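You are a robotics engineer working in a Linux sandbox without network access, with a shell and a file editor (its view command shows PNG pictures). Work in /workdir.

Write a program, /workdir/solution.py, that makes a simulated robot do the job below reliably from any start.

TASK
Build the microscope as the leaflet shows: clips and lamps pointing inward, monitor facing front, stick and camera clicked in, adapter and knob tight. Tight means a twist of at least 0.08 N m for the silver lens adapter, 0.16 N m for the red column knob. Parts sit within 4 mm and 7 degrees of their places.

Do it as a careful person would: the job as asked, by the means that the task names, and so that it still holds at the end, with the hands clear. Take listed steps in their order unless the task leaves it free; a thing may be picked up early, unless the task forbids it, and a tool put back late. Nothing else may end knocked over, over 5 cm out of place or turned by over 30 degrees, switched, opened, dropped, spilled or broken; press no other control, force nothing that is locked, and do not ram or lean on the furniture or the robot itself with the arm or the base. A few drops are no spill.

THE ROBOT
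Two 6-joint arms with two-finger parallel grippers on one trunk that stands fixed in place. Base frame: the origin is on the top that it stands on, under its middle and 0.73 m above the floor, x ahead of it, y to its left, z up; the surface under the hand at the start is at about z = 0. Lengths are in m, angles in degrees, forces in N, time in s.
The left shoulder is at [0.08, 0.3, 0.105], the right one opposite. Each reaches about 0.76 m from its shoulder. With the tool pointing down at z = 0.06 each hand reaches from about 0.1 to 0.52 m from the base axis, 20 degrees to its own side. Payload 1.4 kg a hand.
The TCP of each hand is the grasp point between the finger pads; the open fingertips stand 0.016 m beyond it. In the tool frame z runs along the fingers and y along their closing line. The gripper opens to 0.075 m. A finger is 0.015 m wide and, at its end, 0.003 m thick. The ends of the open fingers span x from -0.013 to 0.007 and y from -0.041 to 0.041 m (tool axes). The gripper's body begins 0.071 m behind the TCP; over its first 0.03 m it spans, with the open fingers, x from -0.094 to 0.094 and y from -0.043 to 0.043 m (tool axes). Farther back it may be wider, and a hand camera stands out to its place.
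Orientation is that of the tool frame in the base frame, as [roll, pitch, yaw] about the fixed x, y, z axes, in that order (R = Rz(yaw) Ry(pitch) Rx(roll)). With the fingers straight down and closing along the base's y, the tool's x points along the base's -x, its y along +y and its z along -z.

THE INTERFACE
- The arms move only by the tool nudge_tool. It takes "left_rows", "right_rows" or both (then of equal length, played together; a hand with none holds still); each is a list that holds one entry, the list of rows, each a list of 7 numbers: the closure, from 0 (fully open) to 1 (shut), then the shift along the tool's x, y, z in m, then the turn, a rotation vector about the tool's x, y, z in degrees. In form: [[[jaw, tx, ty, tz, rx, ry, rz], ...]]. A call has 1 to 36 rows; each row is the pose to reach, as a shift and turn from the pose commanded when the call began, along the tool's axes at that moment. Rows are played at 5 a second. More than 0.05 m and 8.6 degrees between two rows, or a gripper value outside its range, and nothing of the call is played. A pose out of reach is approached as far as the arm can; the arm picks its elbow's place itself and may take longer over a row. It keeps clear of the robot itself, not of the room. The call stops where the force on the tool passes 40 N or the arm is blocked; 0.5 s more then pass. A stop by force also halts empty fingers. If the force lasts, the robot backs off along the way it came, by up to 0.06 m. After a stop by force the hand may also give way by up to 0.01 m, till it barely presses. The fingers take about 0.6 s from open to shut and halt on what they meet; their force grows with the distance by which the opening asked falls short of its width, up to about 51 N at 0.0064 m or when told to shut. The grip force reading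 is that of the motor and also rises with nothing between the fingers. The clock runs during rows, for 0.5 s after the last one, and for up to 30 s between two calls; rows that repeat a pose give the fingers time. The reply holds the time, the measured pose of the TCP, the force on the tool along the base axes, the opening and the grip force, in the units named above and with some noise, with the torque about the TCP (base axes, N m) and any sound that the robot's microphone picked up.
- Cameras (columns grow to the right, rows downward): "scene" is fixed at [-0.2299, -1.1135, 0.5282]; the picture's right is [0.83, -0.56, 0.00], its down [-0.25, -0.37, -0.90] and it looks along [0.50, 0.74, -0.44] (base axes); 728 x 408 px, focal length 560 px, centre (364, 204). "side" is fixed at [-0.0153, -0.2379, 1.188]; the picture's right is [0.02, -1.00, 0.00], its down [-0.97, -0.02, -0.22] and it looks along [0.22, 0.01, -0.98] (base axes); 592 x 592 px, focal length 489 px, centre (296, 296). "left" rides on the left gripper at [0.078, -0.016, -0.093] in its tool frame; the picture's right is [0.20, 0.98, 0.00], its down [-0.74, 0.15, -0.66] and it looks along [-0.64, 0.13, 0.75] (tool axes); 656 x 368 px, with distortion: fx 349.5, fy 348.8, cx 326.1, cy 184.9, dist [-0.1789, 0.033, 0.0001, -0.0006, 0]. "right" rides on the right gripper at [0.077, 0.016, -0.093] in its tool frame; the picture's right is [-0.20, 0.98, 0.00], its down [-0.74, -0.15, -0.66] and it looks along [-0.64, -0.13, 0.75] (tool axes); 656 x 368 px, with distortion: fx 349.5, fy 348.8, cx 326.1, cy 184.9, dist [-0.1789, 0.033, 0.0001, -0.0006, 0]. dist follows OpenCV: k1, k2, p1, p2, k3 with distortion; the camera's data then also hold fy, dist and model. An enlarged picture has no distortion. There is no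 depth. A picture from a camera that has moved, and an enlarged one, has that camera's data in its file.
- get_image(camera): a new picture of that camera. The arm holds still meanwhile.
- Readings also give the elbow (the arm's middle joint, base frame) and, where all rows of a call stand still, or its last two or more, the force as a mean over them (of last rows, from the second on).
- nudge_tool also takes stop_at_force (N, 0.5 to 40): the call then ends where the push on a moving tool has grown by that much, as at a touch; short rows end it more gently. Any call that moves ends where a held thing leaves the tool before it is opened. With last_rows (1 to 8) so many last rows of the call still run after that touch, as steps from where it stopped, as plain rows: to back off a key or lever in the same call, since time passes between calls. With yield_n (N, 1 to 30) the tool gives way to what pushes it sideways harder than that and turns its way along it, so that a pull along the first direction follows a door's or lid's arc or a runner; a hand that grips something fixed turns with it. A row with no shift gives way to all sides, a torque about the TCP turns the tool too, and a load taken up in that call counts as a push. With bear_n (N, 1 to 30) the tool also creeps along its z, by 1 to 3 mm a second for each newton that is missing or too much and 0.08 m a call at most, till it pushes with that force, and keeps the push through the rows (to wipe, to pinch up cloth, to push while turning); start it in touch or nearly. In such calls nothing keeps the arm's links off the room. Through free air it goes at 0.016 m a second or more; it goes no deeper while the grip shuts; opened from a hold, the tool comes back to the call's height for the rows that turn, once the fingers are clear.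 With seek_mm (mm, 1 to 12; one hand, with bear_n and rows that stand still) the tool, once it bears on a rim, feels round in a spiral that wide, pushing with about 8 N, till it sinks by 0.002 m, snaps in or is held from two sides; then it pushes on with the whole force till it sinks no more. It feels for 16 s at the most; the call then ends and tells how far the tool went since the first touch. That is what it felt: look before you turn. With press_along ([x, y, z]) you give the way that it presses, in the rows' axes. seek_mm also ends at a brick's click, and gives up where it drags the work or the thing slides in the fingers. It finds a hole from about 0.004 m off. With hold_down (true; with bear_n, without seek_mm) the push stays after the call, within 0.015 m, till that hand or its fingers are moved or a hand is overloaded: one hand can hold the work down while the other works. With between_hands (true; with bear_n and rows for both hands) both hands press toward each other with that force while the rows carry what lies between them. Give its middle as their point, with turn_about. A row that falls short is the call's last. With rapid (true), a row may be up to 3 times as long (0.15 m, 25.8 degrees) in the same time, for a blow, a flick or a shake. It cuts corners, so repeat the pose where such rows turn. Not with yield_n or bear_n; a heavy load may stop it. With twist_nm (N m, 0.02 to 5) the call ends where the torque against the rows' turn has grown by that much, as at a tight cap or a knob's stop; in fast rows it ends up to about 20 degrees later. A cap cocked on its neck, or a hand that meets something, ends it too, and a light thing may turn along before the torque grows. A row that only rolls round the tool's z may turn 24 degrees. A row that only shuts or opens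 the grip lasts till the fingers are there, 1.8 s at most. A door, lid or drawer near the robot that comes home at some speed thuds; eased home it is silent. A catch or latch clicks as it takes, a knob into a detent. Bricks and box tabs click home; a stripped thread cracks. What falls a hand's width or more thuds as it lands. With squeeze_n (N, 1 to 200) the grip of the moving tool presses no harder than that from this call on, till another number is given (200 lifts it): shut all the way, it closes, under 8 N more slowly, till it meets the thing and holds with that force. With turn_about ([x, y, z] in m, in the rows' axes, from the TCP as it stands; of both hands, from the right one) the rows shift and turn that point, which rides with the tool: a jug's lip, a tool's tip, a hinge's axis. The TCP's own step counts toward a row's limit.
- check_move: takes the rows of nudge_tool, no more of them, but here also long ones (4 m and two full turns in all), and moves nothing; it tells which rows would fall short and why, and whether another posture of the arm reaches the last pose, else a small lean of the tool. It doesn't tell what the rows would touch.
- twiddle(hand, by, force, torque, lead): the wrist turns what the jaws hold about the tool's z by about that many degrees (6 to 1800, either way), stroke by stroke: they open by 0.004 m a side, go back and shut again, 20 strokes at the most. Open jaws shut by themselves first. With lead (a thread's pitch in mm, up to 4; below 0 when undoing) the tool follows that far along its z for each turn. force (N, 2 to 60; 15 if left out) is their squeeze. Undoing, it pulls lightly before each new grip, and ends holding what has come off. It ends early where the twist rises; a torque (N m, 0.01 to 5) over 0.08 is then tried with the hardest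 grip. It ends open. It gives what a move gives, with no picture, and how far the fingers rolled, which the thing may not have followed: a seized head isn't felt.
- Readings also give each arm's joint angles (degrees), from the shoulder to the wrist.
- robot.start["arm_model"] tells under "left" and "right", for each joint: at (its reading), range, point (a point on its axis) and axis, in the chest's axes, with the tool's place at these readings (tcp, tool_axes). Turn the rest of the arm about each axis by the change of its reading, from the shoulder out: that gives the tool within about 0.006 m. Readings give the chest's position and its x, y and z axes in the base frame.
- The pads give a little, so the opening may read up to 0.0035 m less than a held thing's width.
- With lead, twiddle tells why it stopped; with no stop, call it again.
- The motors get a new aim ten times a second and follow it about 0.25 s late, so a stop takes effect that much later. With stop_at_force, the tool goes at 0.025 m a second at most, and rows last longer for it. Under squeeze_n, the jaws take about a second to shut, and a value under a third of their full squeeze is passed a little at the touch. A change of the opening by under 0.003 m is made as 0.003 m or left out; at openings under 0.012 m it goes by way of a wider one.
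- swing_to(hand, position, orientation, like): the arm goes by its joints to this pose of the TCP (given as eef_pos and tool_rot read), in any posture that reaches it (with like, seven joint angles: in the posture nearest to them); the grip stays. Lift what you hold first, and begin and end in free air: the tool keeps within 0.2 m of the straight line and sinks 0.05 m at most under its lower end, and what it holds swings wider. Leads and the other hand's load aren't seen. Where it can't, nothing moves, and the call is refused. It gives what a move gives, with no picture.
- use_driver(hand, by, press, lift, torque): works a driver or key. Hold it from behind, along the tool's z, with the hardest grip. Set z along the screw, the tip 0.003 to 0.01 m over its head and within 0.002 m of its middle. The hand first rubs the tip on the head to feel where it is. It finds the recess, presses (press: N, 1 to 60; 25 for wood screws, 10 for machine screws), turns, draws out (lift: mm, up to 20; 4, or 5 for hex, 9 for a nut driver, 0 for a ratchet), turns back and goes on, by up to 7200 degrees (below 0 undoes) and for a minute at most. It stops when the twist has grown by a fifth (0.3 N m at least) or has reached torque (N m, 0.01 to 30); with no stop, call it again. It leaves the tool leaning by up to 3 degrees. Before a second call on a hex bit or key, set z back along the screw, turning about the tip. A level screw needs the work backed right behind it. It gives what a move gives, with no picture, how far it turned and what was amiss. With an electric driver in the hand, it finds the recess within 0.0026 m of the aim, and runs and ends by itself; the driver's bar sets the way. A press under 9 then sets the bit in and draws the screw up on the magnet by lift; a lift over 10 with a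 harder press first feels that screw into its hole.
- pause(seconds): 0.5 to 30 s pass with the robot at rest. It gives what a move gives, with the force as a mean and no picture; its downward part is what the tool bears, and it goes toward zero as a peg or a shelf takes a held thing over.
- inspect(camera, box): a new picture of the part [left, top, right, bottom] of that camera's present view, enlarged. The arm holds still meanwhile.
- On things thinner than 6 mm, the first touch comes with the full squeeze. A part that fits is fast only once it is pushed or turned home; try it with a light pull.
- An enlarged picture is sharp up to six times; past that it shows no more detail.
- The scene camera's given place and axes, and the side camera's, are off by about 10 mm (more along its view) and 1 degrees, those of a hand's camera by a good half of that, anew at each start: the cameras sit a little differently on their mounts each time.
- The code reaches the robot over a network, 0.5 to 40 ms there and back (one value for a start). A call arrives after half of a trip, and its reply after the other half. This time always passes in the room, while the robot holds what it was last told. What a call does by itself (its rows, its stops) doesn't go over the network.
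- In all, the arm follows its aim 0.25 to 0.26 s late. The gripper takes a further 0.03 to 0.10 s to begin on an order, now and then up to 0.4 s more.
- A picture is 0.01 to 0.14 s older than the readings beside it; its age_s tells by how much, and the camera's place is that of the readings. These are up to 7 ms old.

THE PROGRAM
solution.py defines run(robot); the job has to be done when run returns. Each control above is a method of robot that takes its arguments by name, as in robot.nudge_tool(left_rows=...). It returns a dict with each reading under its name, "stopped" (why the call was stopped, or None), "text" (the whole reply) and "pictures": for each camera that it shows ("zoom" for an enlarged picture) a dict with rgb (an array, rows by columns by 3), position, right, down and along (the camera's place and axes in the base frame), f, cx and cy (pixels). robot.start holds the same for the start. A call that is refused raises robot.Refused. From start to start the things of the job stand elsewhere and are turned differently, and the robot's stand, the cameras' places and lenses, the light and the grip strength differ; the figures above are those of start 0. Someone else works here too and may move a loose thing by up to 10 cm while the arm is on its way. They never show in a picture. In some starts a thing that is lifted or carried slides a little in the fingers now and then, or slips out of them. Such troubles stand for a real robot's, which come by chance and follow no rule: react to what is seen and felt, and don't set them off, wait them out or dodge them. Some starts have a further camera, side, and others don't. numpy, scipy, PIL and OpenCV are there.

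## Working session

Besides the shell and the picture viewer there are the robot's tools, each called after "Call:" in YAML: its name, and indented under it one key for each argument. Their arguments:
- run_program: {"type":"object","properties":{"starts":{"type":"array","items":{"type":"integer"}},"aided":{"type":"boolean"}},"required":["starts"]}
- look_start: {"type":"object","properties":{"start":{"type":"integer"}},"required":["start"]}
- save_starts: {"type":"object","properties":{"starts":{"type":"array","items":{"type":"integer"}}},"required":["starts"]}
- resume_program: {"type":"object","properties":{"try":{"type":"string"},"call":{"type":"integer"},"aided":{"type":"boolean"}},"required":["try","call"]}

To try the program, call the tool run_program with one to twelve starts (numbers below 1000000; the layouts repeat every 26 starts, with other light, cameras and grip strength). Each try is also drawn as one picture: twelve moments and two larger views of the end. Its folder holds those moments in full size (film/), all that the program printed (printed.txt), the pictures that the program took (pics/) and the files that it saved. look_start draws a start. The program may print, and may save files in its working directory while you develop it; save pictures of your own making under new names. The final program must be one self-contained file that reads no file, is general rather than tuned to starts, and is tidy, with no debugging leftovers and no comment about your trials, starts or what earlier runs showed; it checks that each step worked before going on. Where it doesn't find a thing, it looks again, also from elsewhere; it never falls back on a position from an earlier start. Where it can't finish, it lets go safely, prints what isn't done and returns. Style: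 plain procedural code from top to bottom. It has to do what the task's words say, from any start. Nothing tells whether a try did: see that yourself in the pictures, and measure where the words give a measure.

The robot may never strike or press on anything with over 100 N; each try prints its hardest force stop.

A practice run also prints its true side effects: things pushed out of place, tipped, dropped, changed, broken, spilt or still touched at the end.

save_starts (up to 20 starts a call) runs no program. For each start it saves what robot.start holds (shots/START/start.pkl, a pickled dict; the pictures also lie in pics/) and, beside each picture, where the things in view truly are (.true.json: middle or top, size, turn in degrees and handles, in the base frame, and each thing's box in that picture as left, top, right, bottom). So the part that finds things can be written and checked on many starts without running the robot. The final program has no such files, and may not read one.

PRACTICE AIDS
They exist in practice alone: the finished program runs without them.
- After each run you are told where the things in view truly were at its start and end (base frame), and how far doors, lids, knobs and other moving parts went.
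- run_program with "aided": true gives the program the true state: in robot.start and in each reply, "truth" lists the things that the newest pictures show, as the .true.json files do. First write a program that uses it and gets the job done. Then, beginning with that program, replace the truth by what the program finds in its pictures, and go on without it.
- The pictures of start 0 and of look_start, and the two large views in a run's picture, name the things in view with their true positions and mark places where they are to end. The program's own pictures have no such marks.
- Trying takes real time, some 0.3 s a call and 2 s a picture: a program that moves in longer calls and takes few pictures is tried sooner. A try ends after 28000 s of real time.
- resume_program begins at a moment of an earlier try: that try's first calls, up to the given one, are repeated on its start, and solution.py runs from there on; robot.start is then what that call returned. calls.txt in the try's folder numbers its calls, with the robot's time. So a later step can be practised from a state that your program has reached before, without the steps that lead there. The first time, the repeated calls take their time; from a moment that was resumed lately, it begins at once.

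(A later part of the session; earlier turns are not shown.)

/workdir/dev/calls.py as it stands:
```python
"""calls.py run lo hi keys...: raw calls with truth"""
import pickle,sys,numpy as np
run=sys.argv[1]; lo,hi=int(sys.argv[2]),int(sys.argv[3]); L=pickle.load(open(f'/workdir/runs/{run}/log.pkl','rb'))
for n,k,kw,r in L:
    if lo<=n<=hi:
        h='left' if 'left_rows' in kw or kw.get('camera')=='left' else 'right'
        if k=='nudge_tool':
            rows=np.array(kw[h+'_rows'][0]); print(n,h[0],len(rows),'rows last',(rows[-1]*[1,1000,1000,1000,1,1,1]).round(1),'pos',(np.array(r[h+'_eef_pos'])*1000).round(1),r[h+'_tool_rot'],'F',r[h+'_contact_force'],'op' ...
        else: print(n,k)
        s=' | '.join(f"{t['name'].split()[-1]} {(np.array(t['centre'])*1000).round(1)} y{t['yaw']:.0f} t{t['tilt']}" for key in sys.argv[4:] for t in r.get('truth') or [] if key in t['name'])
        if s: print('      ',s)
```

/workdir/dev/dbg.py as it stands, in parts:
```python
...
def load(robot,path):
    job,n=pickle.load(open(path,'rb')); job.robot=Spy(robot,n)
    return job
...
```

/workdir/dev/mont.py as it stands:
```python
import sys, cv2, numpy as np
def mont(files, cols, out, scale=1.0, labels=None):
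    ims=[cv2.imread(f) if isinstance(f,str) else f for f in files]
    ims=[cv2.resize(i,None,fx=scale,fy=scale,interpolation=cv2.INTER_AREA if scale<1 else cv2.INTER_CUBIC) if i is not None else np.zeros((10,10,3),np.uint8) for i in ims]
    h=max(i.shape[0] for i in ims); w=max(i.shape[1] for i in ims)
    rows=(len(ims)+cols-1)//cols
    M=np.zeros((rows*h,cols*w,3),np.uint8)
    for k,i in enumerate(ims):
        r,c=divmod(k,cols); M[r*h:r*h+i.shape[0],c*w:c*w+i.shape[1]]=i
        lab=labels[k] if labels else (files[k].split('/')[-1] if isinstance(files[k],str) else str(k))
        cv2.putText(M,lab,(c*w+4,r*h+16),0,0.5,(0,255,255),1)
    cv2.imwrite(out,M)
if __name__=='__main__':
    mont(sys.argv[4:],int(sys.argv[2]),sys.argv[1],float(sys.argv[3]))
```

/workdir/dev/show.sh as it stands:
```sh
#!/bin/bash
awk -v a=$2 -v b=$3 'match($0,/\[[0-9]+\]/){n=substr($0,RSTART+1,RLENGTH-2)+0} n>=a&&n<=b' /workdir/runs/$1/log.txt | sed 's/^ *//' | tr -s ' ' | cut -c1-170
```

View /tmp/m.jpg

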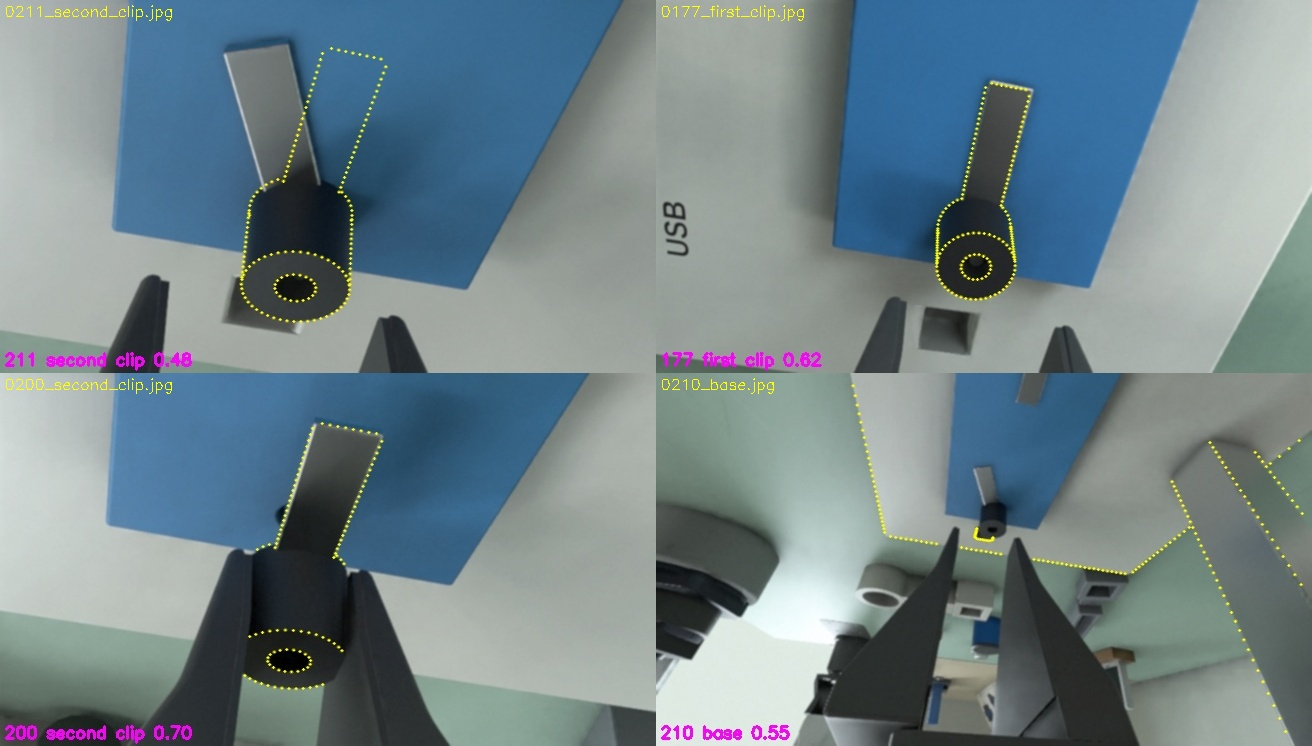

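```bash
cd /workdir/dev; cat > series.py <<'E'
"""series.py run lo hi step keys...: compact truth series"""
import pickle,sys,numpy as np
run=sys.argv[1]; lo,hi=int(sys.argv[2]),int(sys.argv[3]); L=pickle.load(open(f'/workdir/runs/{run}/log.pkl','rb')); last=None
for n,k,kw,r in L:
    if lo<=n<=hi and k=='nudge_tool':
        h='left' if 'left_rows' in kw else 'right'
        s=' | '.join(f"{t['name'].split()[-1][:4]} {' '.join(str(int(round(v*1000))) for v in t['centre'])} y{t['yaw']:.0f} t{t['tilt']}" for key in sys.argv[4:] for t in r.get('truth') or [] if key in t['name'])
        if s!=last or r.get('heard'): print(n,f"op{r[h+'_opening']*1000:.0f}",r[h+'_contact_force'],r.get('heard') or '',s)
        last=s
E
python3 series.py 028_start4 466 530 adapter zoom clip | cut -c1-190; grep -h heard ../runs/028_*/log.txt
```

```text
468 op34 [2.5, 0.5, 2.0]  adap 238 -318 170 y-5 t1 | lens 240 -319 112 y-19 t2 | clip 239 -286 37 y-91 t0 | clip 240 -354 37 y92 t0
469 op34 [-1.3, 1.1, -0.2]  adap 235 -318 170 y-6 t1 | lens 240 -319 112 y-19 t2 | clip 239 -286 37 y-91 t0 | clip 240 -354 37 y92 t0
470 op34 [-1.5, 1.3, 4.7]  adap 235 -318 170 y-6 t1 | lens 240 -319 111 y-19 t2 | clip 239 -286 37 y-91 t0 | clip 240 -354 37 y92 t0
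471 op34 [-0.4, -1.2, 2.0]  adap 237 -317 170 y-45 t2 | lens 240 -319 112 y-19 t2 | clip 239 -286 37 y-91 t0 | clip 240 -354 37 y92 t0
472 op34 [-1.5, -0.6, -3.6]  adap 238 -320 166 y-75 t2 | lens 239 -319 112 y-26 t2 | clip 239 -286 37 y-91 t0 | clip 240 -354 37 y92 t0
474 op45 [0.1, 0.4, -0.8]  adap 238 -320 166 y-75 t2 | lens 239 -320 112 y-26 t2 | clip 239 -286 37 y-91 t0 | clip 240 -354 37 y92 t0
476 op35 [-0.2, 1.6, 0.1]  adap 239 -321 167 y-107 t2 | lens 240 -320 112 y-8 t2 | clip 240 -286 37 y-91 t0 | clip 240 -354 37 y92 t0
477 op35 [1.5, -2.4, 1.6]  adap 238 -321 167 y-148 t3 | lens 240 -320 112 y-10 t3 | clip 240 -286 37 y-91 t0 | clip 240 -354 37 y92 t0
478 op35 [-0.6, -1.5, -0.5]  adap 237 -320 166 y172 t3 | lens 240 -320 112 y-10 t3 | clip 240 -286 37 y-91 t0 | clip 240 -354 37 y92 t0
479 op35 [-0.8, -1.9, 2.0]  adap 237 -319 166 y132 t4 | lens 240 -320 112 y-10 t4 | clip 240 -286 37 y-91 t0 | clip 240 -354 37 y92 t0
480 op35 [0.6, -2.4, 2.2]  adap 237 -319 166 y127 t4 | lens 240 -320 112 y-10 t4 | clip 240 -286 37 y-91 t0 | clip 240 -354 37 y92 t0
481 op35 [-0.6, -0.4, 2.0]  adap 237 -319 166 y127 t4 | lens 240 -320 112 y-10 t3 | clip 240 -286 37 y-91 t0 | clip 240 -354 37 y92 t0
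482 op46 [-1.5, 1.7, -0.9]  adap 239 -319 166 y130 t2 | lens 241 -319 112 y-12 t2 | clip 240 -286 37 y-92 t0 | clip 240 -354 37 y92 t0
483 op46 [0.2, 1.3, -0.3]  adap 239 -319 166 y130 t2 | lens 241 -319 112 y-11 t2 | clip 240 -286 37 y-92 t0 | clip 240 -354 37 y92 t0
484 op34 [-0.5, 0.5, 0.4]  adap 239 -318 166 y126 t2 | lens 240 -319 112 y-11 t2 | clip 240 -286 37 y-92 t0 | clip 240 -354 37 y92 t0
485 op34 [2.4, -1.6, 1.7]  adap 239 -320 166 y86 t1 | lens 240 -320 112 y-15 t1 | clip 240 -286 37 y-92 t0 | clip 240 -354 37 y92 t0
486 op34 [-2.0, -1.6, -0.5]  adap 239 -320 166 y46 t1 | lens 240 -320 112 y-17 t1 | clip 240 -286 37 y-92 t0 | clip 240 -354 37 y92 t0
487 op34 [-1.3, -1.1, -0.3]  adap 239 -321 166 y6 t2 | lens 240 -320 112 y-17 t2 | clip 240 -286 37 y-92 t0 | clip 240 -354 37 y92 t0
488 op34 [-2.1, -1.1, 1.1]  adap 238 -321 166 y0 t2 | lens 240 -320 112 y-17 t2 | clip 240 -286 37 y-92 t0 | clip 240 -354 37 y92 t0
489 op34 [-2.9, 0.6, 0.1]  adap 239 -321 166 y0 t2 | lens 240 -320 112 y-17 t2 | clip 240 -286 37 y-92 t0 | clip 240 -354 37 y92 t0
490 op45 [-0.9, -0.3, -0.8]  adap 240 -320 167 y16 t1 | lens 241 -320 113 y1 t1 | clip 239 -286 37 y-93 t0 | clip 239 -353 37 y94 t0
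491 op45 [-1.8, 2.1, -2.2]  adap 239 -320 166 y42 t2 | lens 240 -320 112 y27 t2 | clip 240 -286 37 y-93 t0 | clip 239 -353 37 y94 t0
492 op35 [0.0, -0.9, 0.2]  adap 239 -319 166 y39 t1 | lens 240 -319 112 y24 t1 | clip 240 -286 37 y-93 t0 | clip 239 -353 37 y94 t0
493 op35 [0.6, -1.8, 2.2]  adap 239 -319 166 y-1 t1 | lens 240 -319 112 y18 t1 | clip 240 -286 37 y-93 t0 | clip 239 -353 37 y94 t0
494 op35 [-1.7, -1.2, -0.3]  adap 239 -320 166 y-41 t2 | lens 240 -320 112 y18 t2 | clip 240 -286 37 y-93 t0 | clip 239 -353 37 y94 t0
495 op35 [-1.9, -2.6, -0.9]  adap 238 -321 166 y-81 t2 | lens 240 -320 112 y18 t2 | clip 240 -286 37 y-93 t0 | clip 239 -353 37 y94 t0
496 op35 [-2.5, -1.8, -0.2]  adap 238 -321 166 y-87 t3 | lens 240 -320 112 y18 t3 | clip 240 -286 37 y-93 t0 | clip 239 -353 37 y94 t0
497 op35 [-0.1, 0.4, 2.0]  adap 238 -321 166 y-86 t2 | lens 240 -320 112 y18 t2 | clip 240 -286 37 y-93 t0 | clip 239 -353 37 y94 t0
498 op46 [-0.7, -0.9, 0.2]  adap 239 -320 165 y-80 t2 | lens 241 -320 112 y27 t2 | clip 240 -287 37 y-94 t0 | clip 239 -354 37 y95 t0
500 op34 [0.1, 0.9, 1.1]  adap 240 -319 166 y-78 t0 | lens 241 -319 113 y26 t0 | clip 240 -287 37 y-94 t0 | clip 239 -354 37 y94 t0
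501 op34 [0.0, -1.0, 2.2]  adap 240 -321 166 y-118 t1 | lens 241 -320 112 y21 t1 | clip 240 -287 37 y-94 t0 | clip 239 -354 37 y94 t0
502 op34 [-0.7, -2.3, 0.8]  adap 239 -322 166 y-158 t2 | lens 241 -320 112 y21 t2 | clip 240 -287 37 y-94 t0 | clip 239 -354 37 y94 t0
503 op34 [0.8, -0.7, 3.0]  adap 238 -322 166 y162 t3 | lens 241 -320 112 y21 t3 | clip 240 -287 37 y-94 t0 | clip 239 -354 37 y94 t0
504 op34 [-0.3, -0.3, 1.8]  adap 238 -322 165 y157 t4 | lens 241 -320 112 y21 t4 | clip 240 -287 37 y-94 t0 | clip 239 -354 37 y94 t0
505 op34 [0.4, 0.1, 0.4]  adap 238 -321 165 y157 t3 | lens 241 -320 112 y21 t3 | clip 240 -287 37 y-94 t0 | clip 239 -354 37 y94 t0
506 op46 [0.9, 0.6, 0.6]  adap 240 -320 165 y157 t2 | lens 241 -320 112 y21 t2 | clip 240 -287 37 y-94 t0 | clip 239 -354 37 y94 t0
508 op35 [0.2, 2.0, 0.3]  adap 239 -318 166 y151 t1 | lens 240 -319 113 y19 t1 | clip 240 -287 37 y-94 t0 | clip 239 -354 37 y94 t0
509 op35 [1.2, -2.2, 1.1]  adap 240 -319 166 y111 t0 | lens 241 -319 112 y15 t1 | clip 240 -287 37 y-94 t0 | clip 239 -354 37 y94 t0
510 op35 [-1.6, -1.7, 2.4]  adap 240 -320 165 y71 t1 | lens 241 -320 112 y14 t1 | clip 240 -287 37 y-94 t0 | clip 239 -354 37 y94 t0
511 op35 [0.4, -1.7, 2.1]  adap 239 -321 165 y31 t2 | lens 241 -320 112 y14 t2 | clip 240 -287 37 y-94 t0 | clip 239 -354 37 y94 t0
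512 op35 [-0.8, -1.6, -0.4]  adap 239 -321 165 y26 t3 | lens 241 -320 112 y14 t3 | clip 240 -287 37 y-94 t0 | clip 239 -354 37 y94 t0
513 op35 [0.6, 1.8, 1.4]  adap 239 -321 165 y26 t2 | lens 241 -320 112 y14 t2 | clip 240 -287 37 y-94 t0 | clip 239 -354 37 y94 t0
514 op46 [-0.1, 2.2, 0.6]  adap 239 -321 165 y37 t2 | lens 240 -321 112 y27 t2 | clip 240 -287 37 y-93 t0 | clip 239 -353 37 y95 t0
515 op46 [-1.6, 1.2, -2.3]  adap 239 -321 165 y37 t2 | lens 240 -321 112 y28 t2 | clip 240 -287 37 y-93 t0 | clip 239 -353 37 y95 t0
516 op34 [0.7, 1.0, -0.2]  adap 239 -320 165 y16 t1 | lens 240 -320 112 y23 t1 | clip 240 -287 37 y-93 t0 | clip 239 -353 37 y96 t0
517 op34 [2.0, -3.0, 2.3]  adap 239 -320 165 y-24 t1 | lens 240 -320 112 y18 t1 | clip 240 -287 37 y-93 t0 | clip 239 -353 37 y96 t0
518 op34 [-0.6, -1.5, 0.7]  adap 239 -321 165 y-64 t2 | lens 240 -320 112 y17 t2 | clip 240 -287 37 y-93 t0 | clip 239 -353 37 y96 t0
519 op34 [0.4, -1.1, 9.8]  adap 238 -321 164 y-72 t2 | lens 240 -320 111 y17 t2 | clip 240 -287 37 y-93 t0 | clip 239 -353 37 y96 t0
520 op34 [-0.5, -0.8, 9.1]  adap 238 -321 164 y-80 t2 | lens 240 -320 111 y17 t2 | clip 240 -287 37 y-93 t0 | clip 239 -353 37 y96 t0
521 op34 [-0.5, -1.1, 9.0]  adap 238 -321 164 y-88 t2 | lens 240 -320 111 y17 t2 | clip 240 -287 37 y-93 t0 | clip 239 -353 37 y96 t0
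522 op34 [-1.0, -1.2, 12.1]  adap 238 -320 164 y-96 t2 | lens 240 -320 111 y17 t2 | clip 240 -287 37 y-93 t0 | clip 239 -353 37 y96 t0
523 op34 [-0.3, -2.2, 9.8]  adap 238 -320 164 y-104 t2 | lens 240 -320 111 y17 t2 | clip 240 -287 37 y-93 t0 | clip 239 -353 37 y96 t0
524 op34 [-0.5, 0.1, 11.5]  adap 238 -321 163 y-109 t2 | lens 240 -320 111 y17 t2 | clip 240 -287 37 y-93 t0 | clip 239 -353 37 y96 t0
525 op34 [-1.7, -0.2, 1.1]  adap 238 -321 164 y-109 t2 | lens 240 -320 111 y17 t2 | clip 240 -287 37 y-93 t0 | clip 239 -353 37 y96 t0
526 op45 [-0.2, -0.8, 2.1]  adap 239 -320 165 y-109 t2 | lens 240 -320 112 y17 t2 | clip 240 -287 37 y-93 t0 | clip 239 -353 37 y96 t0
528 op34 [-0.5, 0.6, 0.4]  adap 240 -318 165 y-117 t2 | lens 241 -319 112 y9 t2 | clip 240 -287 37 y-93 t0 | clip 239 -353 37 y96 t0
529 op34 [0.2, -1.6, 14.2]  adap 239 -319 164 y-125 t2 | lens 240 -319 111 y8 t2 | clip 240 -287 37 y-93 t0 | clip 239 -353 37 y96 t0
530 op34 [0.9, -2.0, 14.0]  adap 238 -319 164 y-133 t2 | lens 240 -319 111 y8 t2 | clip 240 -287 37 y-93 t0 | clip 239 -353 37 y96 t0
   [767]  left hand out of reach, approached as far as the arm can: row 4 (row 4: the arm would meet the robot's body; short by 0.007 m and 2.0 degrees) heard: snap stops so far: 2
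   [1089]  heard: snap stops so far: 2
   [247]  heard: snap
   [592]  heard: snap
   [268]  right hand out of reach, approached as far as the arm can: row 4 (row 4: the arm would meet the robot's body; short by 0.006 m and 1.0 degrees) heard: snap
   [656]  heard: snap
   [712] stopped in row 5 (right hand): the held thing left the tool heard: thud stopped in row 5 (right hand): the held thing left the tool; the commanded pose is now the measured one
   [225]  heard: snap
   [545]  heard: snap
   [548]  heard: pop
```

```bash
cd /workdir/dev; cat > jolts.py <<'E'
"""changes of lens yaw / z at jaw openings and the following call"""
import pickle,sys,numpy as np
for run in sys.argv[1:]:
    L=[x for x in pickle.load(open(f'/workdir/runs/{run}/log.pkl','rb')) if x[1]=='nudge_tool']; print('##',run)
    def T(r,k): return next((t for t in r.get('truth') or [] if k in t['name']),None)
    for i in range(1,len(L)-1):
        n,k,kw,r=L[i]; h='left' if 'left_rows' in kw else 'right'; p=L[i-1][3]; q=L[i+1][3]
        if 9<(r[h+'_opening']-p[h+'_opening'])*1000<13 and 32<p[h+'_opening']*1000<43 and all(T(x,'zoom') and T(x,'adapter') for x in (p,r,q)) and T(p,'adapter')['centre'][2]>0.15 and np.linalg.norm(np.array(r[h+'_eef_pos'])[:2]-T(p,'zoom')['centre'][:2])<0.03:
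            d=lambda a,b,k:round((T(b,k)['yaw']-T(a,k)['yaw']+180)%360-180)
            print(n,'op',round(p[h+'_opening']*1000),'grip',p[h+'_gripper_force'],'lens dyaw',d(p,r,'zoom'),d(r,q,'zoom'),'ad dyaw',d(p,r,'adapter'),'ad z',[round(T(x,'adapter')['centre'][2]*1000) for x in (p,r,q)],'tilt',T(p,'zoom')['tilt'],'hand moved',((np.array(r[h+'_eef_pos'])-p[h+'_eef_pos'])*1000).round(1),(np.array(r[h+'_tool_rot'])-p[h+'_tool_rot']).round(1),'tcp-ad',((np.array(p[h+'_eef_pos'])-T(p,'adapter')['centre'])*1000).round(0))
E
python3 jolts.py 028_start4 028_start5 028_start20 028_start1; ./show.sh 028_start5 593 621 | head -60
```

```text
## 028_start4
474 op 34 grip 55.4 lens dyaw 0 0 ad dyaw 0 ad z [166, 166, 166] tilt 2 hand moved [-1.2  0.4  0. ] [ 0.2 -0.1  0. ] tcp-ad [ 5. -3. 11.]
482 op 35 grip 56.0 lens dyaw -2 1 ad dyaw 3 ad z [166, 166, 166] tilt 3 hand moved [-1.1  0.2 -0.4] [ 0.3 -0.2  0.1] tcp-ad [ 5. -6. 14.]
490 op 34 grip 56.2 lens dyaw 18 26 ad dyaw 16 ad z [166, 167, 166] tilt 2 hand moved [-1.3  1.  -0.5] [ 0.3 -0.2  0.1] tcp-ad [ 3. -1. 12.]
498 op 35 grip 56.0 lens dyaw 9 0 ad dyaw 6 ad z [166, 165, 165] tilt 2 hand moved [-0.7  0.3 -0.3] [ 0.2 -0.1  0.1] tcp-ad [ 4.  0. 12.]
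506 op 34 grip 56.4 lens dyaw 0 0 ad dyaw 0 ad z [165, 165, 165] tilt 3 hand moved [-0.2  0.3  0. ] [0. 0. 0.] tcp-ad [ 3. -1. 13.]
514 op 35 grip 55.9 lens dyaw 13 1 ad dyaw 11 ad z [165, 165, 165] tilt 2 hand moved [-0.4  0.  -0.1] [0.1 0.  0.4] tcp-ad [ 3.  0. 12.]
526 op 34 grip 56.4 lens dyaw 0 0 ad dyaw 0 ad z [164, 165, 165] tilt 2 hand moved [-1.   0.6 -1.1] [ 0.6 -0.2  0.3] tcp-ad [ 4. -2. 12.]
546 op 34 grip 56.3 lens dyaw 0 0 ad dyaw 0 ad z [164, 164, 164] tilt 2 hand moved [-0.9  0.2 -1. ] [ 0.6 -0.2  0.2] tcp-ad [ 3.  0. 12.]
566 op 34 grip 55.9 lens dyaw 0 0 ad dyaw 0 ad z [164, 164, 164] tilt 2 hand moved [-2.9  0.4 -0.4] [ 0.7 -0.3  0.4] tcp-ad [ 4. -2. 12.]
584 op 34 grip 56.3 lens dyaw -2 1 ad dyaw -1 ad z [164, 164, 164] tilt 2 hand moved [-1.9  0.5 -0.7] [ 0.4 -0.4  0.1] tcp-ad [ 3. -1. 12.]
658 op 41 grip 55.8 lens dyaw 0 0 ad dyaw 0 ad z [164, 164, 164] tilt 2 hand moved [-0.5  0.2 -2.8] [ 0.1 -1.1  0.1] tcp-ad [-3. -2. 32.]
## 028_start5
412 op 34 grip 51.2 lens dyaw 0 0 ad dyaw 0 ad z [166, 166, 166] tilt 2 hand moved [-0.1  0.1 -0.1] [0. 0. 0.] tcp-ad [-2.  3.  6.]
420 op 35 grip 51.9 lens dyaw 0 0 ad dyaw 0 ad z [166, 166, 166] tilt 2 hand moved [0.2 0.2 0. ] [-0.1  0.  -0.3] tcp-ad [-2.  3.  4.]
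428 op 34 grip 52.5 lens dyaw 0 0 ad dyaw 0 ad z [166, 166, 166] tilt 2 hand moved [ 0.4  0.1 -0.6] [ 0.2 -0.1 -0.1] tcp-ad [-2.  3.  5.]
436 op 34 grip 51.6 lens dyaw 1 0 ad dyaw -1 ad z [165, 166, 166] tilt 2 hand moved [0.6 0.1 0.3] [-0.2  0.  -0.1] tcp-ad [-2.  3.  5.]
444 op 35 grip 52.2 lens dyaw -2 0 ad dyaw -3 ad z [165, 165, 165] tilt 2 hand moved [ 0.1 -0.1  0. ] [-0.1 -0.1 -0.1] tcp-ad [-2.  2.  5.]
452 op 35 grip 52.1 lens dyaw 2 0 ad dyaw 7 ad z [165, 165, 165] tilt 3 hand moved [1.8 0.5 0.4] [-0.4  0.2 -0.2] tcp-ad [-1.  2.  5.]
464 op 35 grip 51.8 lens dyaw 2 0 ad dyaw 6 ad z [164, 165, 165] tilt 2 hand moved [0.5 0.5 0. ] [-0.2  0.  -0.3] tcp-ad [-3.  3.  5.]
484 op 34 grip 51.9 lens dyaw 0 0 ad dyaw -1 ad z [164, 164, 164] tilt 3 hand moved [-1.4 -1.2  0.2] [0.5 0.2 0.2] tcp-ad [-2.  3.  3.]
504 op 35 grip 52.2 lens dyaw 0 0 ad dyaw 2 ad z [164, 164, 164] tilt 2 hand moved [-0.8  0.5 -1.3] [ 0.2 -0.3 -0.1] tcp-ad [-1.  2.  4.]
515 op 34 grip 51.9 lens dyaw 0 0 ad dyaw 0 ad z [163, 164, 164] tilt 2 hand moved [-1.2 -0.2 -1.2] [ 0.  -0.2  0. ] tcp-ad [-4. -1.  6.]
547 op 41 grip 52.2 lens dyaw 7 13 ad dyaw 8 ad z [164, 168, 164] tilt 2 hand moved [ 0.5 -1.3 -0.5] [ 0.  -0.2  0. ] tcp-ad [-3. -1. 27.]
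## 028_start20
466 op 35 grip 51.3 lens dyaw 0 0 ad dyaw 0 ad z [166, 166, 166] tilt 1 hand moved [0. 0. 0.] [0. 0. 0.] tcp-ad [-8.  8.  9.]
474 op 35 grip 51.2 lens dyaw -11 0 ad dyaw -11 ad z [166, 166, 166] tilt 2 hand moved [0.  0.3 0. ] [0. 0. 0.] tcp-ad [-8.  8.  8.]
482 op 34 grip 50.8 lens dyaw -11 0 ad dyaw -9 ad z [166, 166, 166] tilt 3 hand moved [ 0.6  0.3 -0.8] [ 0.1  0.  -0.1] tcp-ad [-8.  9.  8.]
490 op 35 grip 50.5 lens dyaw 0 0 ad dyaw 0 ad z [165, 165, 165] tilt 2 hand moved [0. 0. 0.] [0. 0. 0.] tcp-ad [-8.  9.  7.]
498 op 34 grip 51.4 lens dyaw 2 0 ad dyaw 2 ad z [165, 165, 165] tilt 2 hand moved [0.4 0.1 0.1] [-0.1  0.   0. ] tcp-ad [-8.  8.  8.]
513 op 35 grip 51.5 lens dyaw -1 0 ad dyaw 1 ad z [164, 165, 165] tilt 2 hand moved [ 1.   0.  -1.2] [0.1 0.  0. ] tcp-ad [-8.  8.  8.]
536 op 34 grip 50.6 lens dyaw 3 0 ad dyaw 2 ad z [164, 164, 164] tilt 2 hand moved [-0.1 -0.8  0.1] [0.2 0.1 0. ] tcp-ad [-9.  8.  8.]
559 op 34 grip 50.8 lens dyaw 0 0 ad dyaw 0 ad z [164, 164, 164] tilt 2 hand moved [ 0.  -0.2 -0.5] [0. 0. 0.] tcp-ad [-8.  8.  7.]
567 op 34 grip 51.4 lens dyaw -2 0 ad dyaw -2 ad z [163, 164, 164] tilt 2 hand moved [ 1.2  0.7 -1.4] [ 0.3 -0.1  0.1] tcp-ad [-3.  5.  9.]
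594 op 41 grip 51.5 lens dyaw 0 0 ad dyaw 1 ad z [164, 164, 164] tilt 2 hand moved [-0.3  0.3  0. ] [0.1 0.  0.1] tcp-ad [-5.  4. 30.]
## 028_start1
959 op 34 grip 49.5 lens dyaw 0 0 ad dyaw 0 ad z [166, 166, 166] tilt 1 hand moved [0.1 0.1 0. ] [ 0.   0.  -0.1] tcp-ad [-0.  5.  8.]
967 op 34 grip 50.6 lens dyaw -24 10 ad dyaw -27 ad z [166, 167, 166] tilt 1 hand moved [-0.7  0.1  0.2] [0.3 0.1 0.2] tcp-ad [-1.  3.  8.]
975 op 34 grip 51.0 lens dyaw 4 1 ad dyaw 2 ad z [166, 166, 166] tilt 2 hand moved [-0.1  0.3  0. ] [ 0.  -0.1  0. ] tcp-ad [-1.  3.  7.]
983 op 34 grip 50.8 lens dyaw 32 -34 ad dyaw 34 ad z [166, 168, 165] tilt 2 hand moved [ 1.1  0.1 -0.2] [-0.3  0.1 -0.2] tcp-ad [-1.  4.  7.]
991 op 35 grip 51.3 lens dyaw 0 0 ad dyaw 0 ad z [165, 165, 165] tilt 2 hand moved [0.  0.  0.1] [0. 0. 0.] tcp-ad [-0.  5.  7.]
999 op 34 grip 51.4 lens dyaw 5 0 ad dyaw 6 ad z [165, 165, 165] tilt 3 hand moved [0.6 0.3 0. ] [-0.2  0.   0. ] tcp-ad [-0.  4.  8.]
1016 op 34 grip 51.3 lens dyaw 0 0 ad dyaw 0 ad z [165, 165, 165] tilt 2 hand moved [ 0.3  1.5 -0.4] [-0.1 -0.5  0. ] tcp-ad [-1.  2.  6.]
1037 op 34 grip 51.0 lens dyaw 1 1 ad dyaw 0 ad z [164, 164, 164] tilt 2 hand moved [-0.7  1.2 -1.1] [ 0.5 -0.4  0.3] tcp-ad [-1.  3.  8.]
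1056 op 35 grip 50.5 lens dyaw 1 0 ad dyaw 1 ad z [164, 164, 164] tilt 2 hand moved [-2.3 -0.3  0. ] [0.8 0.2 0.3] tcp-ad [-2.  2.  7.]
1091 op 41 grip 50.7 lens dyaw 0 0 ad dyaw 0 ad z [164, 164, 164] tilt 2 hand moved [0.  0.1 0. ] [-0.1  0.   0. ] tcp-ad [-6. -0. 25.]
[593] r short sleeve 0.40 d=[-0. -0.3 -0.1 -0.1 -0. -0.4] err=[-4.2 -0. -0.7] tilt=[0. 0.1] yaw=-0.3
[593] r short sleeve 0.48 d=[ 0.2 -0.5 1.8 -0.4 0.5 -0.7] err=[-4. -0.2 1.2] tilt=[0.6 0.3] yaw=-0.7
[593] on parent short sleeve [-0. -0.3 -0.1 -0.1 -0. -0.4]
[593] GAP short sleeve 0.11 err=[-4.1 -0.4 -0.4] tilt=[0. 0.] yaw=0.0
===== bracket 1026.9 1396
[593] saved before12
[593] PLAN bracket 1.55 r-6>l+72
[597] r bracket 0.62 d=[ 2.2 1.5 -1.8 -0.1 -0.3 -0.3] err=[-0.7 -1.6 -1.6] tilt=[0.2 0.2] yaw=0.2
[599] r bracket 0.56 d=[ 0.1 -0.2 0.1 -0.1 -0.1 0.1] err=[-0.9 -1.8 -1.6] tilt=[0.4 0.3] yaw=0.3
[608] r bracket 0.53 d=[-0.5 0.4 0.8 -0. 0.4 -0.3] err=[-0.3 -1.9 -1.5] tilt=[ 0.7 -0.2] yaw=-0.1
[608] r bracket 0.53 d=[-0.6 0.4 0.8 -0. 0.4 -0.3] err=[-0.3 -1.9 -1.5] tilt=[ 0.7 -0.2] yaw=-0.1
[608] load True [-0.4 0.1 -0.3 -0. -0.4 0.3]
[608] close_on r tool [ 545.64 -448.17 17.11] q [-10. 61. -50. -10. 7. -98.] F [3.5, -1.0, 1.9] M [-0.02, 0.11, -0.04] open 23.5 t 1071.2
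[610] r bracket 0.58 d=[-0.2 0.4 -0.5 0. -0.1 -0.3] err=[-0.9 -1.2 -1.1] tilt=[ 2.6 -0.4] yaw=0.3
[610] r bracket 0.58 d=[-0.2 0.4 -0.5 0. -0.1 -0.3] err=[-0.9 -1.1 -1.1] tilt=[ 2.6 -0.4] yaw=0.3
[610] load True [-0.7 0.1 -0.1 -0. -0.2 0.3]
[611] stopped in row 5 (right hand): the held thing left the tool stopped in row 5 (right hand): the held thing left the tool; the commanded pose is now the measured one
[611] >> Fitting the bracket: the arm met something on its way.
File "/workdir/dev/micro.py", line 1766, in carry_out
hand_over(plan.arm, plan.move)
~~~~~~~~~^^^^^^^^^^^^^^^^^^^^^
File "/workdir/dev/micro.py", line 1518, in hand_over
carry(giver, move.place)
~~~~~^^^^^^^^^^^^^^^^^^^
File "/workdir/dev/micro.py", line 1512, in carry
travel(arm, joints_for(arm, place @ inv(arm.load.pose)))
~~~~~~^^^^^^^^^^^^^^^^^^^^^^^^^^^^^^^^^^^^^^^^^^^^^^^^^^
File "/workdir/dev/micro.py", line 651, in travel
play_freely(arm, np.vstack([joint_line(arm, a, b) for a, b in zip(corners, corners[1:])] + [goal]))
~~~~~~~~~~~^^^^^^^^^^^^^^^^^^^^^^^^^^^^^^^^^^^^^^^^^^^^^^^^^^^^^^^^^^^^^^^^^^^^^^^^^^^^^^^^^^^^^^^^
File "/workdir/dev/micro.py", line 551, in play_freely
raise Trouble("the arm met something on its way")

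[611] - l tool [189.56 614.79 319.02] q [ 69. -22. 8. -48. -0. -0.] F [0.0, -0.9, 0.5] M [-0.03, 0.01, 0.0] open 0.0 t 1075.6
[611] bracket r tool [ 553.53 -458.78 135.02] q [-12. 52. -58. -6. 3. -95.] F [-0.3, -0.3, 0.3] M [0.04, -0.06, 0.03] open 0.0 t 1075.6
[611] saved trouble611
bracket [ 550. -421. 11.] yaw -94.0 tilt 0
[621] found again bracket [ 554. -357. -1. 0. -0. -94.] err=[-1. -0.4 -0.8] tilt=[-0.1 -0. ] yaw=-0.0
[621] PLAN bracket inf l+102
[621] >> Fitting the bracket: no grasp leads the bracket to its seat.
File "/workdir/dev/micro.py", line 1823, in persist
return install(job, step)
File "/workdir/dev/micro.py", line 1792, in install
arm = fetch(job, step)
File "/workdir/dev/micro.py", line 1780, in fetch
carry_out(plan)
~~~~~~~~~^^^^^^
File "/workdir/dev/dbg.py", line 113, in g
def g(*a,**k): f(*a,**k); return f0(*a,**k)
~~^^^^^^^^
File "/workdir/dev/micro.py", line 1762, in carry_out
raise Trouble(f"no grasp leads the {plan.name} to its seat")

[621] - l tool [189.36 614.79 319.01] q [ 69. -22. 8. -48. -0. -0.] F [0.2, -0.2, 0.5] M [0.01, -0.03, -0.01] open 0.0 t 1088.3
[621] - r tool [ 453.71 -170.05 206.09] q [ 42. 28. -6. -16. 67. -89.] F [-0.9, -3.7, 1.0] M [0.1, 0.01, 0.03] open 0.0 t 1088.3
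[621] saved trouble621
bracket [ 550. -421. 11.] yaw -94.0 tilt 0
```

```bash
cd /workdir/dev; ls ../runs/028_start5/pics | grep -E "^0?(54[4-9]|61[01])_"; python3 calls.py 028_start5 607 611 bracket;  python3 calls.py 028_start4 707 712 bracket; python3 - <<'E'
import pickle
L=pickle.load(open('/workdir/runs/028_start5/log.pkl','rb'))
for n,k,kw,r in L:
    if n in(548,611): print(r['text'][:1500]); print()
E
```

```text
610_zoom.json
610_zoom.png
607 r 3 rows last [1. 0. 0. 0. 0. 0. 0.] pos [ 545.4 -448.7   16.6] [178.6, -4.6, -92.2] F [3.5, -1.0, 1.9] op 0.0235   t 1071.2
       bracket [ 547. -409.   11.] y-92 t0
608 inspect
       bracket [ 547. -409.   11.] y-92 t0
609 r 7 rows last [  1.    0.8   4.8 -26.8  -0.3   0.4  -0.4] pos [ 538.9 -447.1   29.1] [176.6, -4.3, -91.6] F [6.2, -0.5, -0.7] op 0.0235   t 1073.5
       bracket [ 540. -408.   23.] y-92 t2
610 inspect
       bracket [ 540. -408.   23.] y-92 t2
611 r 33 rows last [   1.  -429.3  177.3 -178.5   37.5   -7.6  -61. ] pos [ 554.2 -458.6  133.6] [-166.9, -2.1, -98.1] F [-0.3, -0.3, 0.3] op 0.0 stopped in row 5 (right hand): the held thing left the tool; the commanded pose is now the measured one  t 1075.6
       bracket [ 550. -421.   11.] y-94 t0
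707 r 1 rows last [ 0.5  0.7 -0.   0.6  0.   0.2  0.1] pos [ 372.8 -564.1   21.4] [179.1, -8.8, 88.8] F [-1.5, 1.8, -0.1] op 0.04   t 1204.4
       bracket [ 375. -567.   11.] y-88 t0
708 r 3 rows last [1. 0. 0. 0. 0. 0. 0.] pos [ 372.7 -564.1   21.4] [179.1, -8.8, 88.7] F [0.4, -0.1, 1.0] op 0.0232   t 1205.7
       bracket [ 375. -567.   11.] y-88 t0
709 inspect
       bracket [ 375. -567.   11.] y-88 t0
710 r 7 rows last [  1.    5.9   2.6 -36.8  -0.8  -0.8  -0.1] pos [ 373.8 -562.3   45.8] [179.3, -8.9, 88.9] F [-0.8, -0.3, -3.3] op 0.0232   t 1207.9
       bracket [ 375. -566.   35.] y-88 t0
711 inspect
       bracket [ 375. -566.   35.] y-88 t0
712 r 29 rows last [   1.   586.3   36.3 -113.1  -30.9    5.7  -53.4] pos [ 394.4 -553.4  154.7] [169.3, -0.7, 89.5] F [-0.8, 0.0, 0.0] op 0.0 stopped in row 5 (right hand): the held thing left the tool; the commanded pose is now the measured one thud t 1210.4
       bracket [ 392. -557.   11.] y-59 t0
time_s: 939.0
left_eef_pos: [0.1767, 0.623, 0.3289]
left_tool_rot: [172.1, 65.7, -119.3]
left_contact_force: [0.6, -0.8, 0.6]
left_wrist_torque: [-0.02, 0.02, 0.02]
left_opening: 0.0
left_gripper_force: 40.1
left_joint angles: [-69.8, -22.5, 0.0, 98.4, 38.1, 89.6, -3.7]
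left_elbow: [0.0319, 0.224, 0.349]
right_eef_pos: [0.279, -0.2749, 0.2257]
right_tool_rot: [178.8, 16.6, -151.4]
right_contact_force: [-1.7, -0.7, -3.3]
right_wrist_torque: [-0.04, -0.09, -0.05]
right_opening: 0.0519
right_gripper_force: 0.0
right_joint angles: [5.2, -11.2, 0.0, 90.4, 86.1, 82.4, -22.7]
right_elbow: [0.0291, -0.3029, 0.3642]
right joints allow a turn about the tool's z of: [150.0, -100.0]
chest position: [0.0001, -0.0, 0.105]
chest axes: [[1.0, 0.0, 0.0], [0.0, 1.0, 0.0], [0.0, 0.0, 1.0]]
heard: pop

time_s: 1075.6
left_eef_pos: [0.181, 0.6236, 0.3311]
left_tool_rot: [173.7, 65.7, -118.3]
left_contact_force: [0.0, -0.9, 0.5]
left_wrist_torque: [-0.03, 0.01, 0.0]
left_opening: 0.0
left_gripper_force: 39.8
left_joint angles: [-69.6, -21.9, 0.0, 97.4, 38.6, 89.1, -3.2]
left_elbow: [0.0331, 0.227, 0.35]
right_eef_pos: [0.5542, -0.4586, 0.1336]
right_tool_rot: [-166.9, -2.1, -98.1]
right_contact_force: [-0.3, -0.3, 0.3]
right_wrist_torque: [0.04, -0.06, 0.03]
right_opening: 0.0
right_gripper_force: 37.2
right_joint angles: [-12.6, 50.8, 0.0, 31.2, 84.9, 91.0, -94.9]
right_elbow: [0.2789, -0.349, 0.2719]
right joints allow a turn about the tool's z of: [0.0, -20.0]
chest position: [0.0001, -0.0, 0.105]
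chest axes: [[1.0, 0.0, 0.0], [0.0, 1.0, 0.0], [0.0, 0.0, 1.0]]
stopped in row 5 (right hand): the held thing left the tool; the commanded pose is now the measured one
```

```bash
cd /workdir/dev; ./show.sh 028_start20 110 124 | grep -v -E '^(File|~|\^|[a-z_]+\()' | head -30; python3 calls.py 028_start20 118 124 plate; echo; ./show.sh 028_start1 211 500 | grep -v -E '^(File|~|\^|[a-z_]+\()' | grep -v -E " (l|r) (stick|base) 0\." | head -70
```

```text
[112] r plate 0.77 d=[-0. -0.7 -1.8 0.1 -0. -0.1] err=[ 0.5 -0. -1.5] tilt=[ 0.1 -0. ] yaw=-0.2
[114] r plate 0.78 d=[ 0.1 0.9 -0.1 0.1 -0. 0.1] err=[-0.3 -0.3 -1.6] tilt=[ 0.2 -0. ] yaw=-0.2
[123] r plate 0.79 d=[ 2.5 -0. 0.8 -0. -0.3 0.1] err=[-0.8 1. -1.2] tilt=[ 0.2 -0.1] yaw=-0.0
[123] load True [-2.4 -0. -0.8 0. -0.3 -0.1]
[123] close_on r tool [223.28 124.03 15.77] q [ 74. 53. -38. -15. -1. -43.] F [1.2, 2.7, 1.7] M [-0.09, 0.04, -0.05] open 55.2 t 292.1
[124] stopped in row 6 (right hand): the held thing left the tool stopped in row 6 (right hand): the held thing left the tool; the commanded pose is now the measured one
[124] >> Fitting the plate: the arm met something on its way.
def g(*a,**k): f(*a,**k); return f0(*a,**k)
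raise Trouble("the arm met something on its way")

[124] - l tool [173.08 617.22 317.34] q [ 70. -22. 8. -48. -0. -0.] F [0.5, 0.5, 0.8] M [-0.06, 0.02, 0.01] open 0.0 t 293.8
[124] plate r tool [223.75 123.02 40.64] q [ 73. 53. -44. -8. -1. -43.] F [1.2, 1.3, 0.1] M [-0.02, -0.01, 0.05] open 0.0 t 293.8
[124] saved trouble124
plate [221. 126. 5.] yaw -63.0 tilt 0
118 r 1 rows last [ 0.   0.3  0.5  0.5 -0.1  0.1  0. ] pos [215.5 135.6  20.5] [179.9, 3.9, -60.2] F [1.9, 2.8, 2.8] op 0.0712   t 288.6
       plate [222. 127.   5.] y-63 t0
119 r 1 rows last [ 0.  -0.1  0.1  0.  -0.  -0.   0. ] pos [215.5 135.6  20.5] [179.9, 3.9, -60.2] F [1.5, 3.8, 1.8] op 0.0712   t 289.3
       plate [222. 127.   5.] y-63 t0
120 r 1 rows last [ 0.  -0.1  0.1  0.  -0.  -0.   0. ] pos [215.5 135.6  20.5] [179.9, 3.9, -60.2] F [2.1, 2.9, 2.5] op 0.0712   t 290.0
       plate [222. 127.   5.] y-63 t0
121 r 1 rows last [ 0.  -0.1  0.1  0.  -0.  -0.   0. ] pos [215.4 135.7  20.6] [179.9, 3.9, -60.2] F [2.7, 5.7, 2.6] op 0.0712   t 290.8
       plate [222. 127.   5.] y-63 t0
122 r 3 rows last [1. 0. 0. 0. 0. 0. 0.] pos [215.1 135.4  20.9] [179.9, 4.0, -60.1] F [1.2, 2.7, 1.7] op 0.0552   t 292.1
       plate [222. 127.   5.] y-63 t0
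123 inspect
       plate [222. 127.   5.] y-63 t0
124 r 6 rows last [  1.    1.5  -0.4 -27.   -0.6   0.7   0.1] pos [215.9 134.1  45.7] [179.6, 3.9, -60.2] F [1.2, 1.3, 0.1] op 0.0 stopped in row 6 (right hand): the held thing left the tool; the commanded pose is now the measured one  t 293.8
       plate [221. 126.   5.] y-63 t0

[211] l second clip 0.46 d=[-0.3 0.2 0. -0.1 -0. -0. ] err=[ 0.7 -0.8 -0. ] tilt=[0.1 0.1] yaw=-21.9
[211] l second clip 0.48 d=[-0.6 0.2 -0.2 -0. 0.1 -1.6] err=[ 0.7 -1. -0.2] tilt=[0.1 0.2] yaw=-23.4
[211] on parent second clip [-0.3 0.2 0. -0.1 -0. -0. ]
[211] GAP second clip 0.14 err=[ 0.5 -0.8 -0. ] tilt=[0. 0.] yaw=-22.0
===== stick 414.1 462
[211] saved before3
[211] PLAN stick 0.06 l+48
[219] load True [ 0.4 0.1 -1. -0. 0.3 0. ]
[219] close_on l tool [313.19 397. 40.6 ] q [ 24. -29. 67. -85. 4. 4.] F [-1.2, 0.8, 1.0] M [-0.02, 0.03, -0.08] open 8.1 t 426.3
[221] load True [ 0.5 0.2 -0.8 0. 0.4 0. ]
[221] saved held3
[223] load True [-0. 0.2 -0. -0. -0. 0. ]
[232] load True [ 1.1 0.2 -0.9 -0. 0.1 0. ]
[241] load True [ 1.3 0.1 -1. -0. 0.1 0. ]
[250] load True [ 1. 0.1 -0.9 -0. 0. 0. ]
[260] left hand out of reach, approached as far as the arm can: row 3 (row 3: the arm would meet the robot's body; short by 0.006 m and 1.0 degrees)
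[260] wiped [-0.2 -2.2 14.1 -0.9 0. 0.1] [-2.1, -10.8, 13.2] q [-17. -29. 59. -71. -11. -14.]
[261] left hand out of reach, approached as far as the arm can: row 1 (row 1: the arm would meet the robot's body; short by 0.008 m and 2.0 degrees)
[263] wiped [ 1.2 19.1 17.4 4.5 -0.4 1.7] [1.2, -7.6, 11.3] q [-16. -29. 59. -70. -15. -11.]
[264] left hand out of reach, approached as far as the arm can: row 4 (row 4: the arm would meet the robot's body; short by 0.007 m and 2.0 degrees)
[266] wiped [-0.4 27.6 18. 6.4 -0.3 2.5] [1.2, -2.2, 9.0] q [-16. -29. 59. -69. -17. -10.]
[267] left hand out of reach, approached as far as the arm can: row 4 (row 4: the arm would meet the robot's body; short by 0.009 m and 2.0 degrees)
[268] engage False [ 0.5 29.8 7. 7. -0.4 2.6]
[270] to 15.0 [ 3.6 40.8 19. 10.2 -1.4 3.9] [-2.4, -5.6, 9.4]
[271] load True [ 1.4 0.2 -1.1 -0. 0.1 0.1]
[280] load True [ 1.2 0.1 -0.9 -0. 0.2 0. ]
[289] load True [ 1.4 0.3 -1.2 -0. 0.5 0.1]
[298] load True [ 1.3 0.2 -1. -0. -0.1 0. ]
[308] wiped [ 1. -2.3 13.1 -0.8 -0.1 -0.5] [-7.9, -5.9, 16.8] q [-17. -29. 59. -71. -10. -13.]
[311] wiped [ 1.4 -2. 13.4 -0.7 0.1 -0.4] [-3.8, -4.6, 18.3] q [-17. -28. 59. -71. -10. -13.]
[314] wiped [ 1.9 -1.3 13.3 -0.4 -0.2 -0.2] [-7.2, -3.5, 18.7] q [-17. -28. 59. -71. -11. -13.]
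[316] engage False [ 1.7 -1.3 3.2 -0.5 0.1 -0.3]
[318] to 15.0 [ 3.2 -1.7 14.3 -0.4 0.2 -0.3] [-4.9, -3.1, 14.7]
[319] load True [ 1.1 -0. -1.1 -0. -0.1 0. ]
[328] load True [ 1.1 0. -1. -0. -0.2 0. ]
[337] load True [ 1. 0. -1. -0. -0.1 0. ]
[338] clear_view right ('stick', 'base') 0.26
[342] on parent stick None
[346] left hand out of reach, approached as far as the arm can: row 7 (row 7: the arm would meet the robot's body; short by 0.006 m and 1.0 degrees)
[346] wiped [ 1.1 1.3 13.3 -0.2 0. 1.3] [0.0, -7.1, 16.3] q [-17. -28. 59. -71. -12. -14.]
[347] left hand out of reach, approached as far as the arm can: row 1 (row 1: the arm would meet the robot's body; short by 0.006 m and 1.0 degrees)
[349] wiped [ 2.2 1.2 14.6 0.3 -0.1 0.2] [0.2, -6.4, 10.4] q [-17. -28. 59. -71. -12. -13.]
[350] left hand out of reach, approached as far as the arm can: row 4 (row 4: the arm would meet the robot's body; short by 0.004 m and 1.0 degrees)
[352] wiped [ 2. 5. 16.5 1.3 -0.5 0.3] [1.7, -5.0, 11.6] q [-17. -29. 59. -71. -12. -12.]
[353] left hand out of reach, approached as far as the arm can: row 4 (row 4: the arm would meet the robot's body; short by 0.005 m and 1.0 degrees)
[354] engage False [ 1.6 5.2 4.9 1.4 -0.6 0.3]
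[356] to 15.0 [ 2.1 5.1 15.4 1.6 -0.8 0.1] [0.4, -3.1, 9.7]
[357] load True [ 1.2 0.1 -1.1 -0. -0.1 0. ]
[366] load True [ 1.3 0.1 -1.1 -0. -0.1 0. ]
[375] load True [ 1.1 0.1 -1.1 -0. -0.1 0. ]
[384] load True [ 1.2 0.1 -1.2 -0. -0.1 0. ]
[387] clear_view right ('stick', 'base') 0.27
[391] on parent stick None
[394] wiped [-4.3 -7. 13.8 -1.5 0.6 -2.6] [-1.5, 3.9, 13.3] q [-18. -29. 59. -70. -9. -13.]
[397] wiped [-5.7 -8.1 14. -1.8 0.4 -2.9] [2.9, 3.1, 13.4] q [-18. -30. 60. -70. -9. -13.]
[400] wiped [-6.6 -9.9 14.1 -2.2 0.6 -3.4] [3.2, 2.2, 12.8] q [-18. -30. 60. -70. -8. -13.]
[402] engage False [ -6.9 -10.7 4.1 -2.1 0.3 -4.2]
[404] to 15.0 [ -6.5 -10.8 14.6 -2.1 0.1 -4.2] [3.9, 4.7, 10.9]
[405] load True [ 1.2 -0. -1.2 -0. -0.2 0. ]
[414] load True [ 1.2 0.1 -1.1 -0. -0.1 0. ]
[423] load True [ 1.3 0.2 -1.3 -0. -0.1 0.1]
[428] stopped in row 1 (left hand): the arm was blocked stops so far: 1 stopped in row 1 (left hand): the arm was blocked; the commanded pose is now the measured one
[428] >> Fitting the stick: the arm met something on its way.
def g(*a,**k): f(*a,**k); return f0(*a,**k)
goal, snaps = line_up(arm, step, seat, attempt > 1), job.snaps
raise Trouble("the arm met something on its way")

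[428] stick l tool [328.8 248.67 64.67] q [-17. -28. 59. -74. -14. -13.] F [-1.8, 0.8, 1.5] M [-0.03, -0.12, 0.04] open 8.1 t 650.5
[428] - r tool [ 175.33 -611.17 316.29] q [-70. -22. 8. -48. 0. -0.] F [0.4, -0.2, 0.2] M [0.02, 0.01, -0.01] open 0.0 t 650.5
[428] saved trouble428
```

```bash
cd /workdir/dev; ls ../runs/028_start1/fits | grep -E "trouble|^03[49]"; ls ../runs/028_start1/film; python3 mont.py /tmp/m.jpg 2 1 ../runs/028_start1/fits/*trouble* ../runs/028_start1/fits/0341* ../runs/028_start1/fits/0251_base*; python3 calls.py 028_start1 221 232 stick | head -30
```

```text
0341_base.jpg
0342_stick.jpg
0390_base.jpg
0391_stick.jpg
0429_trouble.jpg
0495_trouble.jpg
0639_trouble.jpg
00_0s.png
01_58s.png
02_125s.png
03_208s.png
04_351s.png
05_542s.png
06_834s.png
07_979s.png
08_1218s.png
09_1499s.png
10_1845s.png
11_2200s.png
221 inspect
       stick [314. 397.  52.] y-71 t3
222 l 11 rows last [ 1.000e+00  4.740e+01 -1.493e+02 -2.880e+01  1.390e+01 -1.000e-01
  1.150e+01] pos [315.4 247.   67. ] [-177.7, 49.6, -176.5] F [2.0, 0.9, 2.6] op 0.0081   t 431.2
       stick [321. 250.  55.] y-88 t1
223 inspect
       stick [321. 250.  55.] y-88 t1
224 inspect
       stick [321. 250.  55.] y-88 t1
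225 l 3 rows last [ 1.   5.6 -5.8  3.8  0.7  7.5 -0.1] pos [318.8 243.6  63.8] [-178.7, 44.3, -177.1] F [-3.9, 1.4, -0.9] op 0.0081   t 432.8
       stick [323. 247.  52.] y-89 t5
226 l 1 rows last [ 1.  10.2 -3.5  1.3  1.6  2.   0.1] pos [318.  242.6  63.2] [-178.3, 44.2, -177.1] F [-3.1, 3.1, 4.5] op 0.0081   t 433.6
       stick [323. 247.  52.] y-89 t5
227 l 1 rows last [ 1.   4.7 -3.6  0.6  1.3  1.4 -0. ] pos [318.  242.6  63. ] [-177.5, 43.9, -176.7] F [-5.8, 3.3, 7.0] op 0.0081   t 434.3
       stick [323. 247.  52.] y-89 t5
228 l 1 rows last [ 1.   4.  -3.1  0.6  0.8  1.   0.2] pos [318.  242.2  63. ] [-177.6, 43.6, -176.8] F [-5.1, 4.4, 6.2] op 0.0081   t 435.1
       stick [323. 247.  52.] y-89 t6
229 l 1 rows last [ 1.   3.9 -2.5  0.7  0.7  0.7  0.1] pos [318.2 240.8  62.7] [-177.7, 43.6, -177.2] F [-4.3, 5.2, 10.1] op 0.0081   t 435.8
       stick [323. 246.  52.] y-89 t6
230 l 1 rows last [ 1.   3.8 -1.2  0.3  0.6  0.7 -0.2] pos [318.1 240.7  62.7] [-177.7, 43.6, -177.2] F [-3.9, 6.2, 9.2] op 0.0081   t 436.5
       stick [323. 246.  52.] y-89 t6
231 l 1 rows last [ 1.   3.6 -0.6  0.4  0.5  0.7 -0.3] pos [318.  240.5  61.6] [-177.8, 43.3, -177.3] F [-2.8, 8.1, 10.8] op 0.0081   t 437.2
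       stick [323. 246.  52.] y-89 t6
232 inspect
       stick [323. 246.  52.] y-89 t6
```

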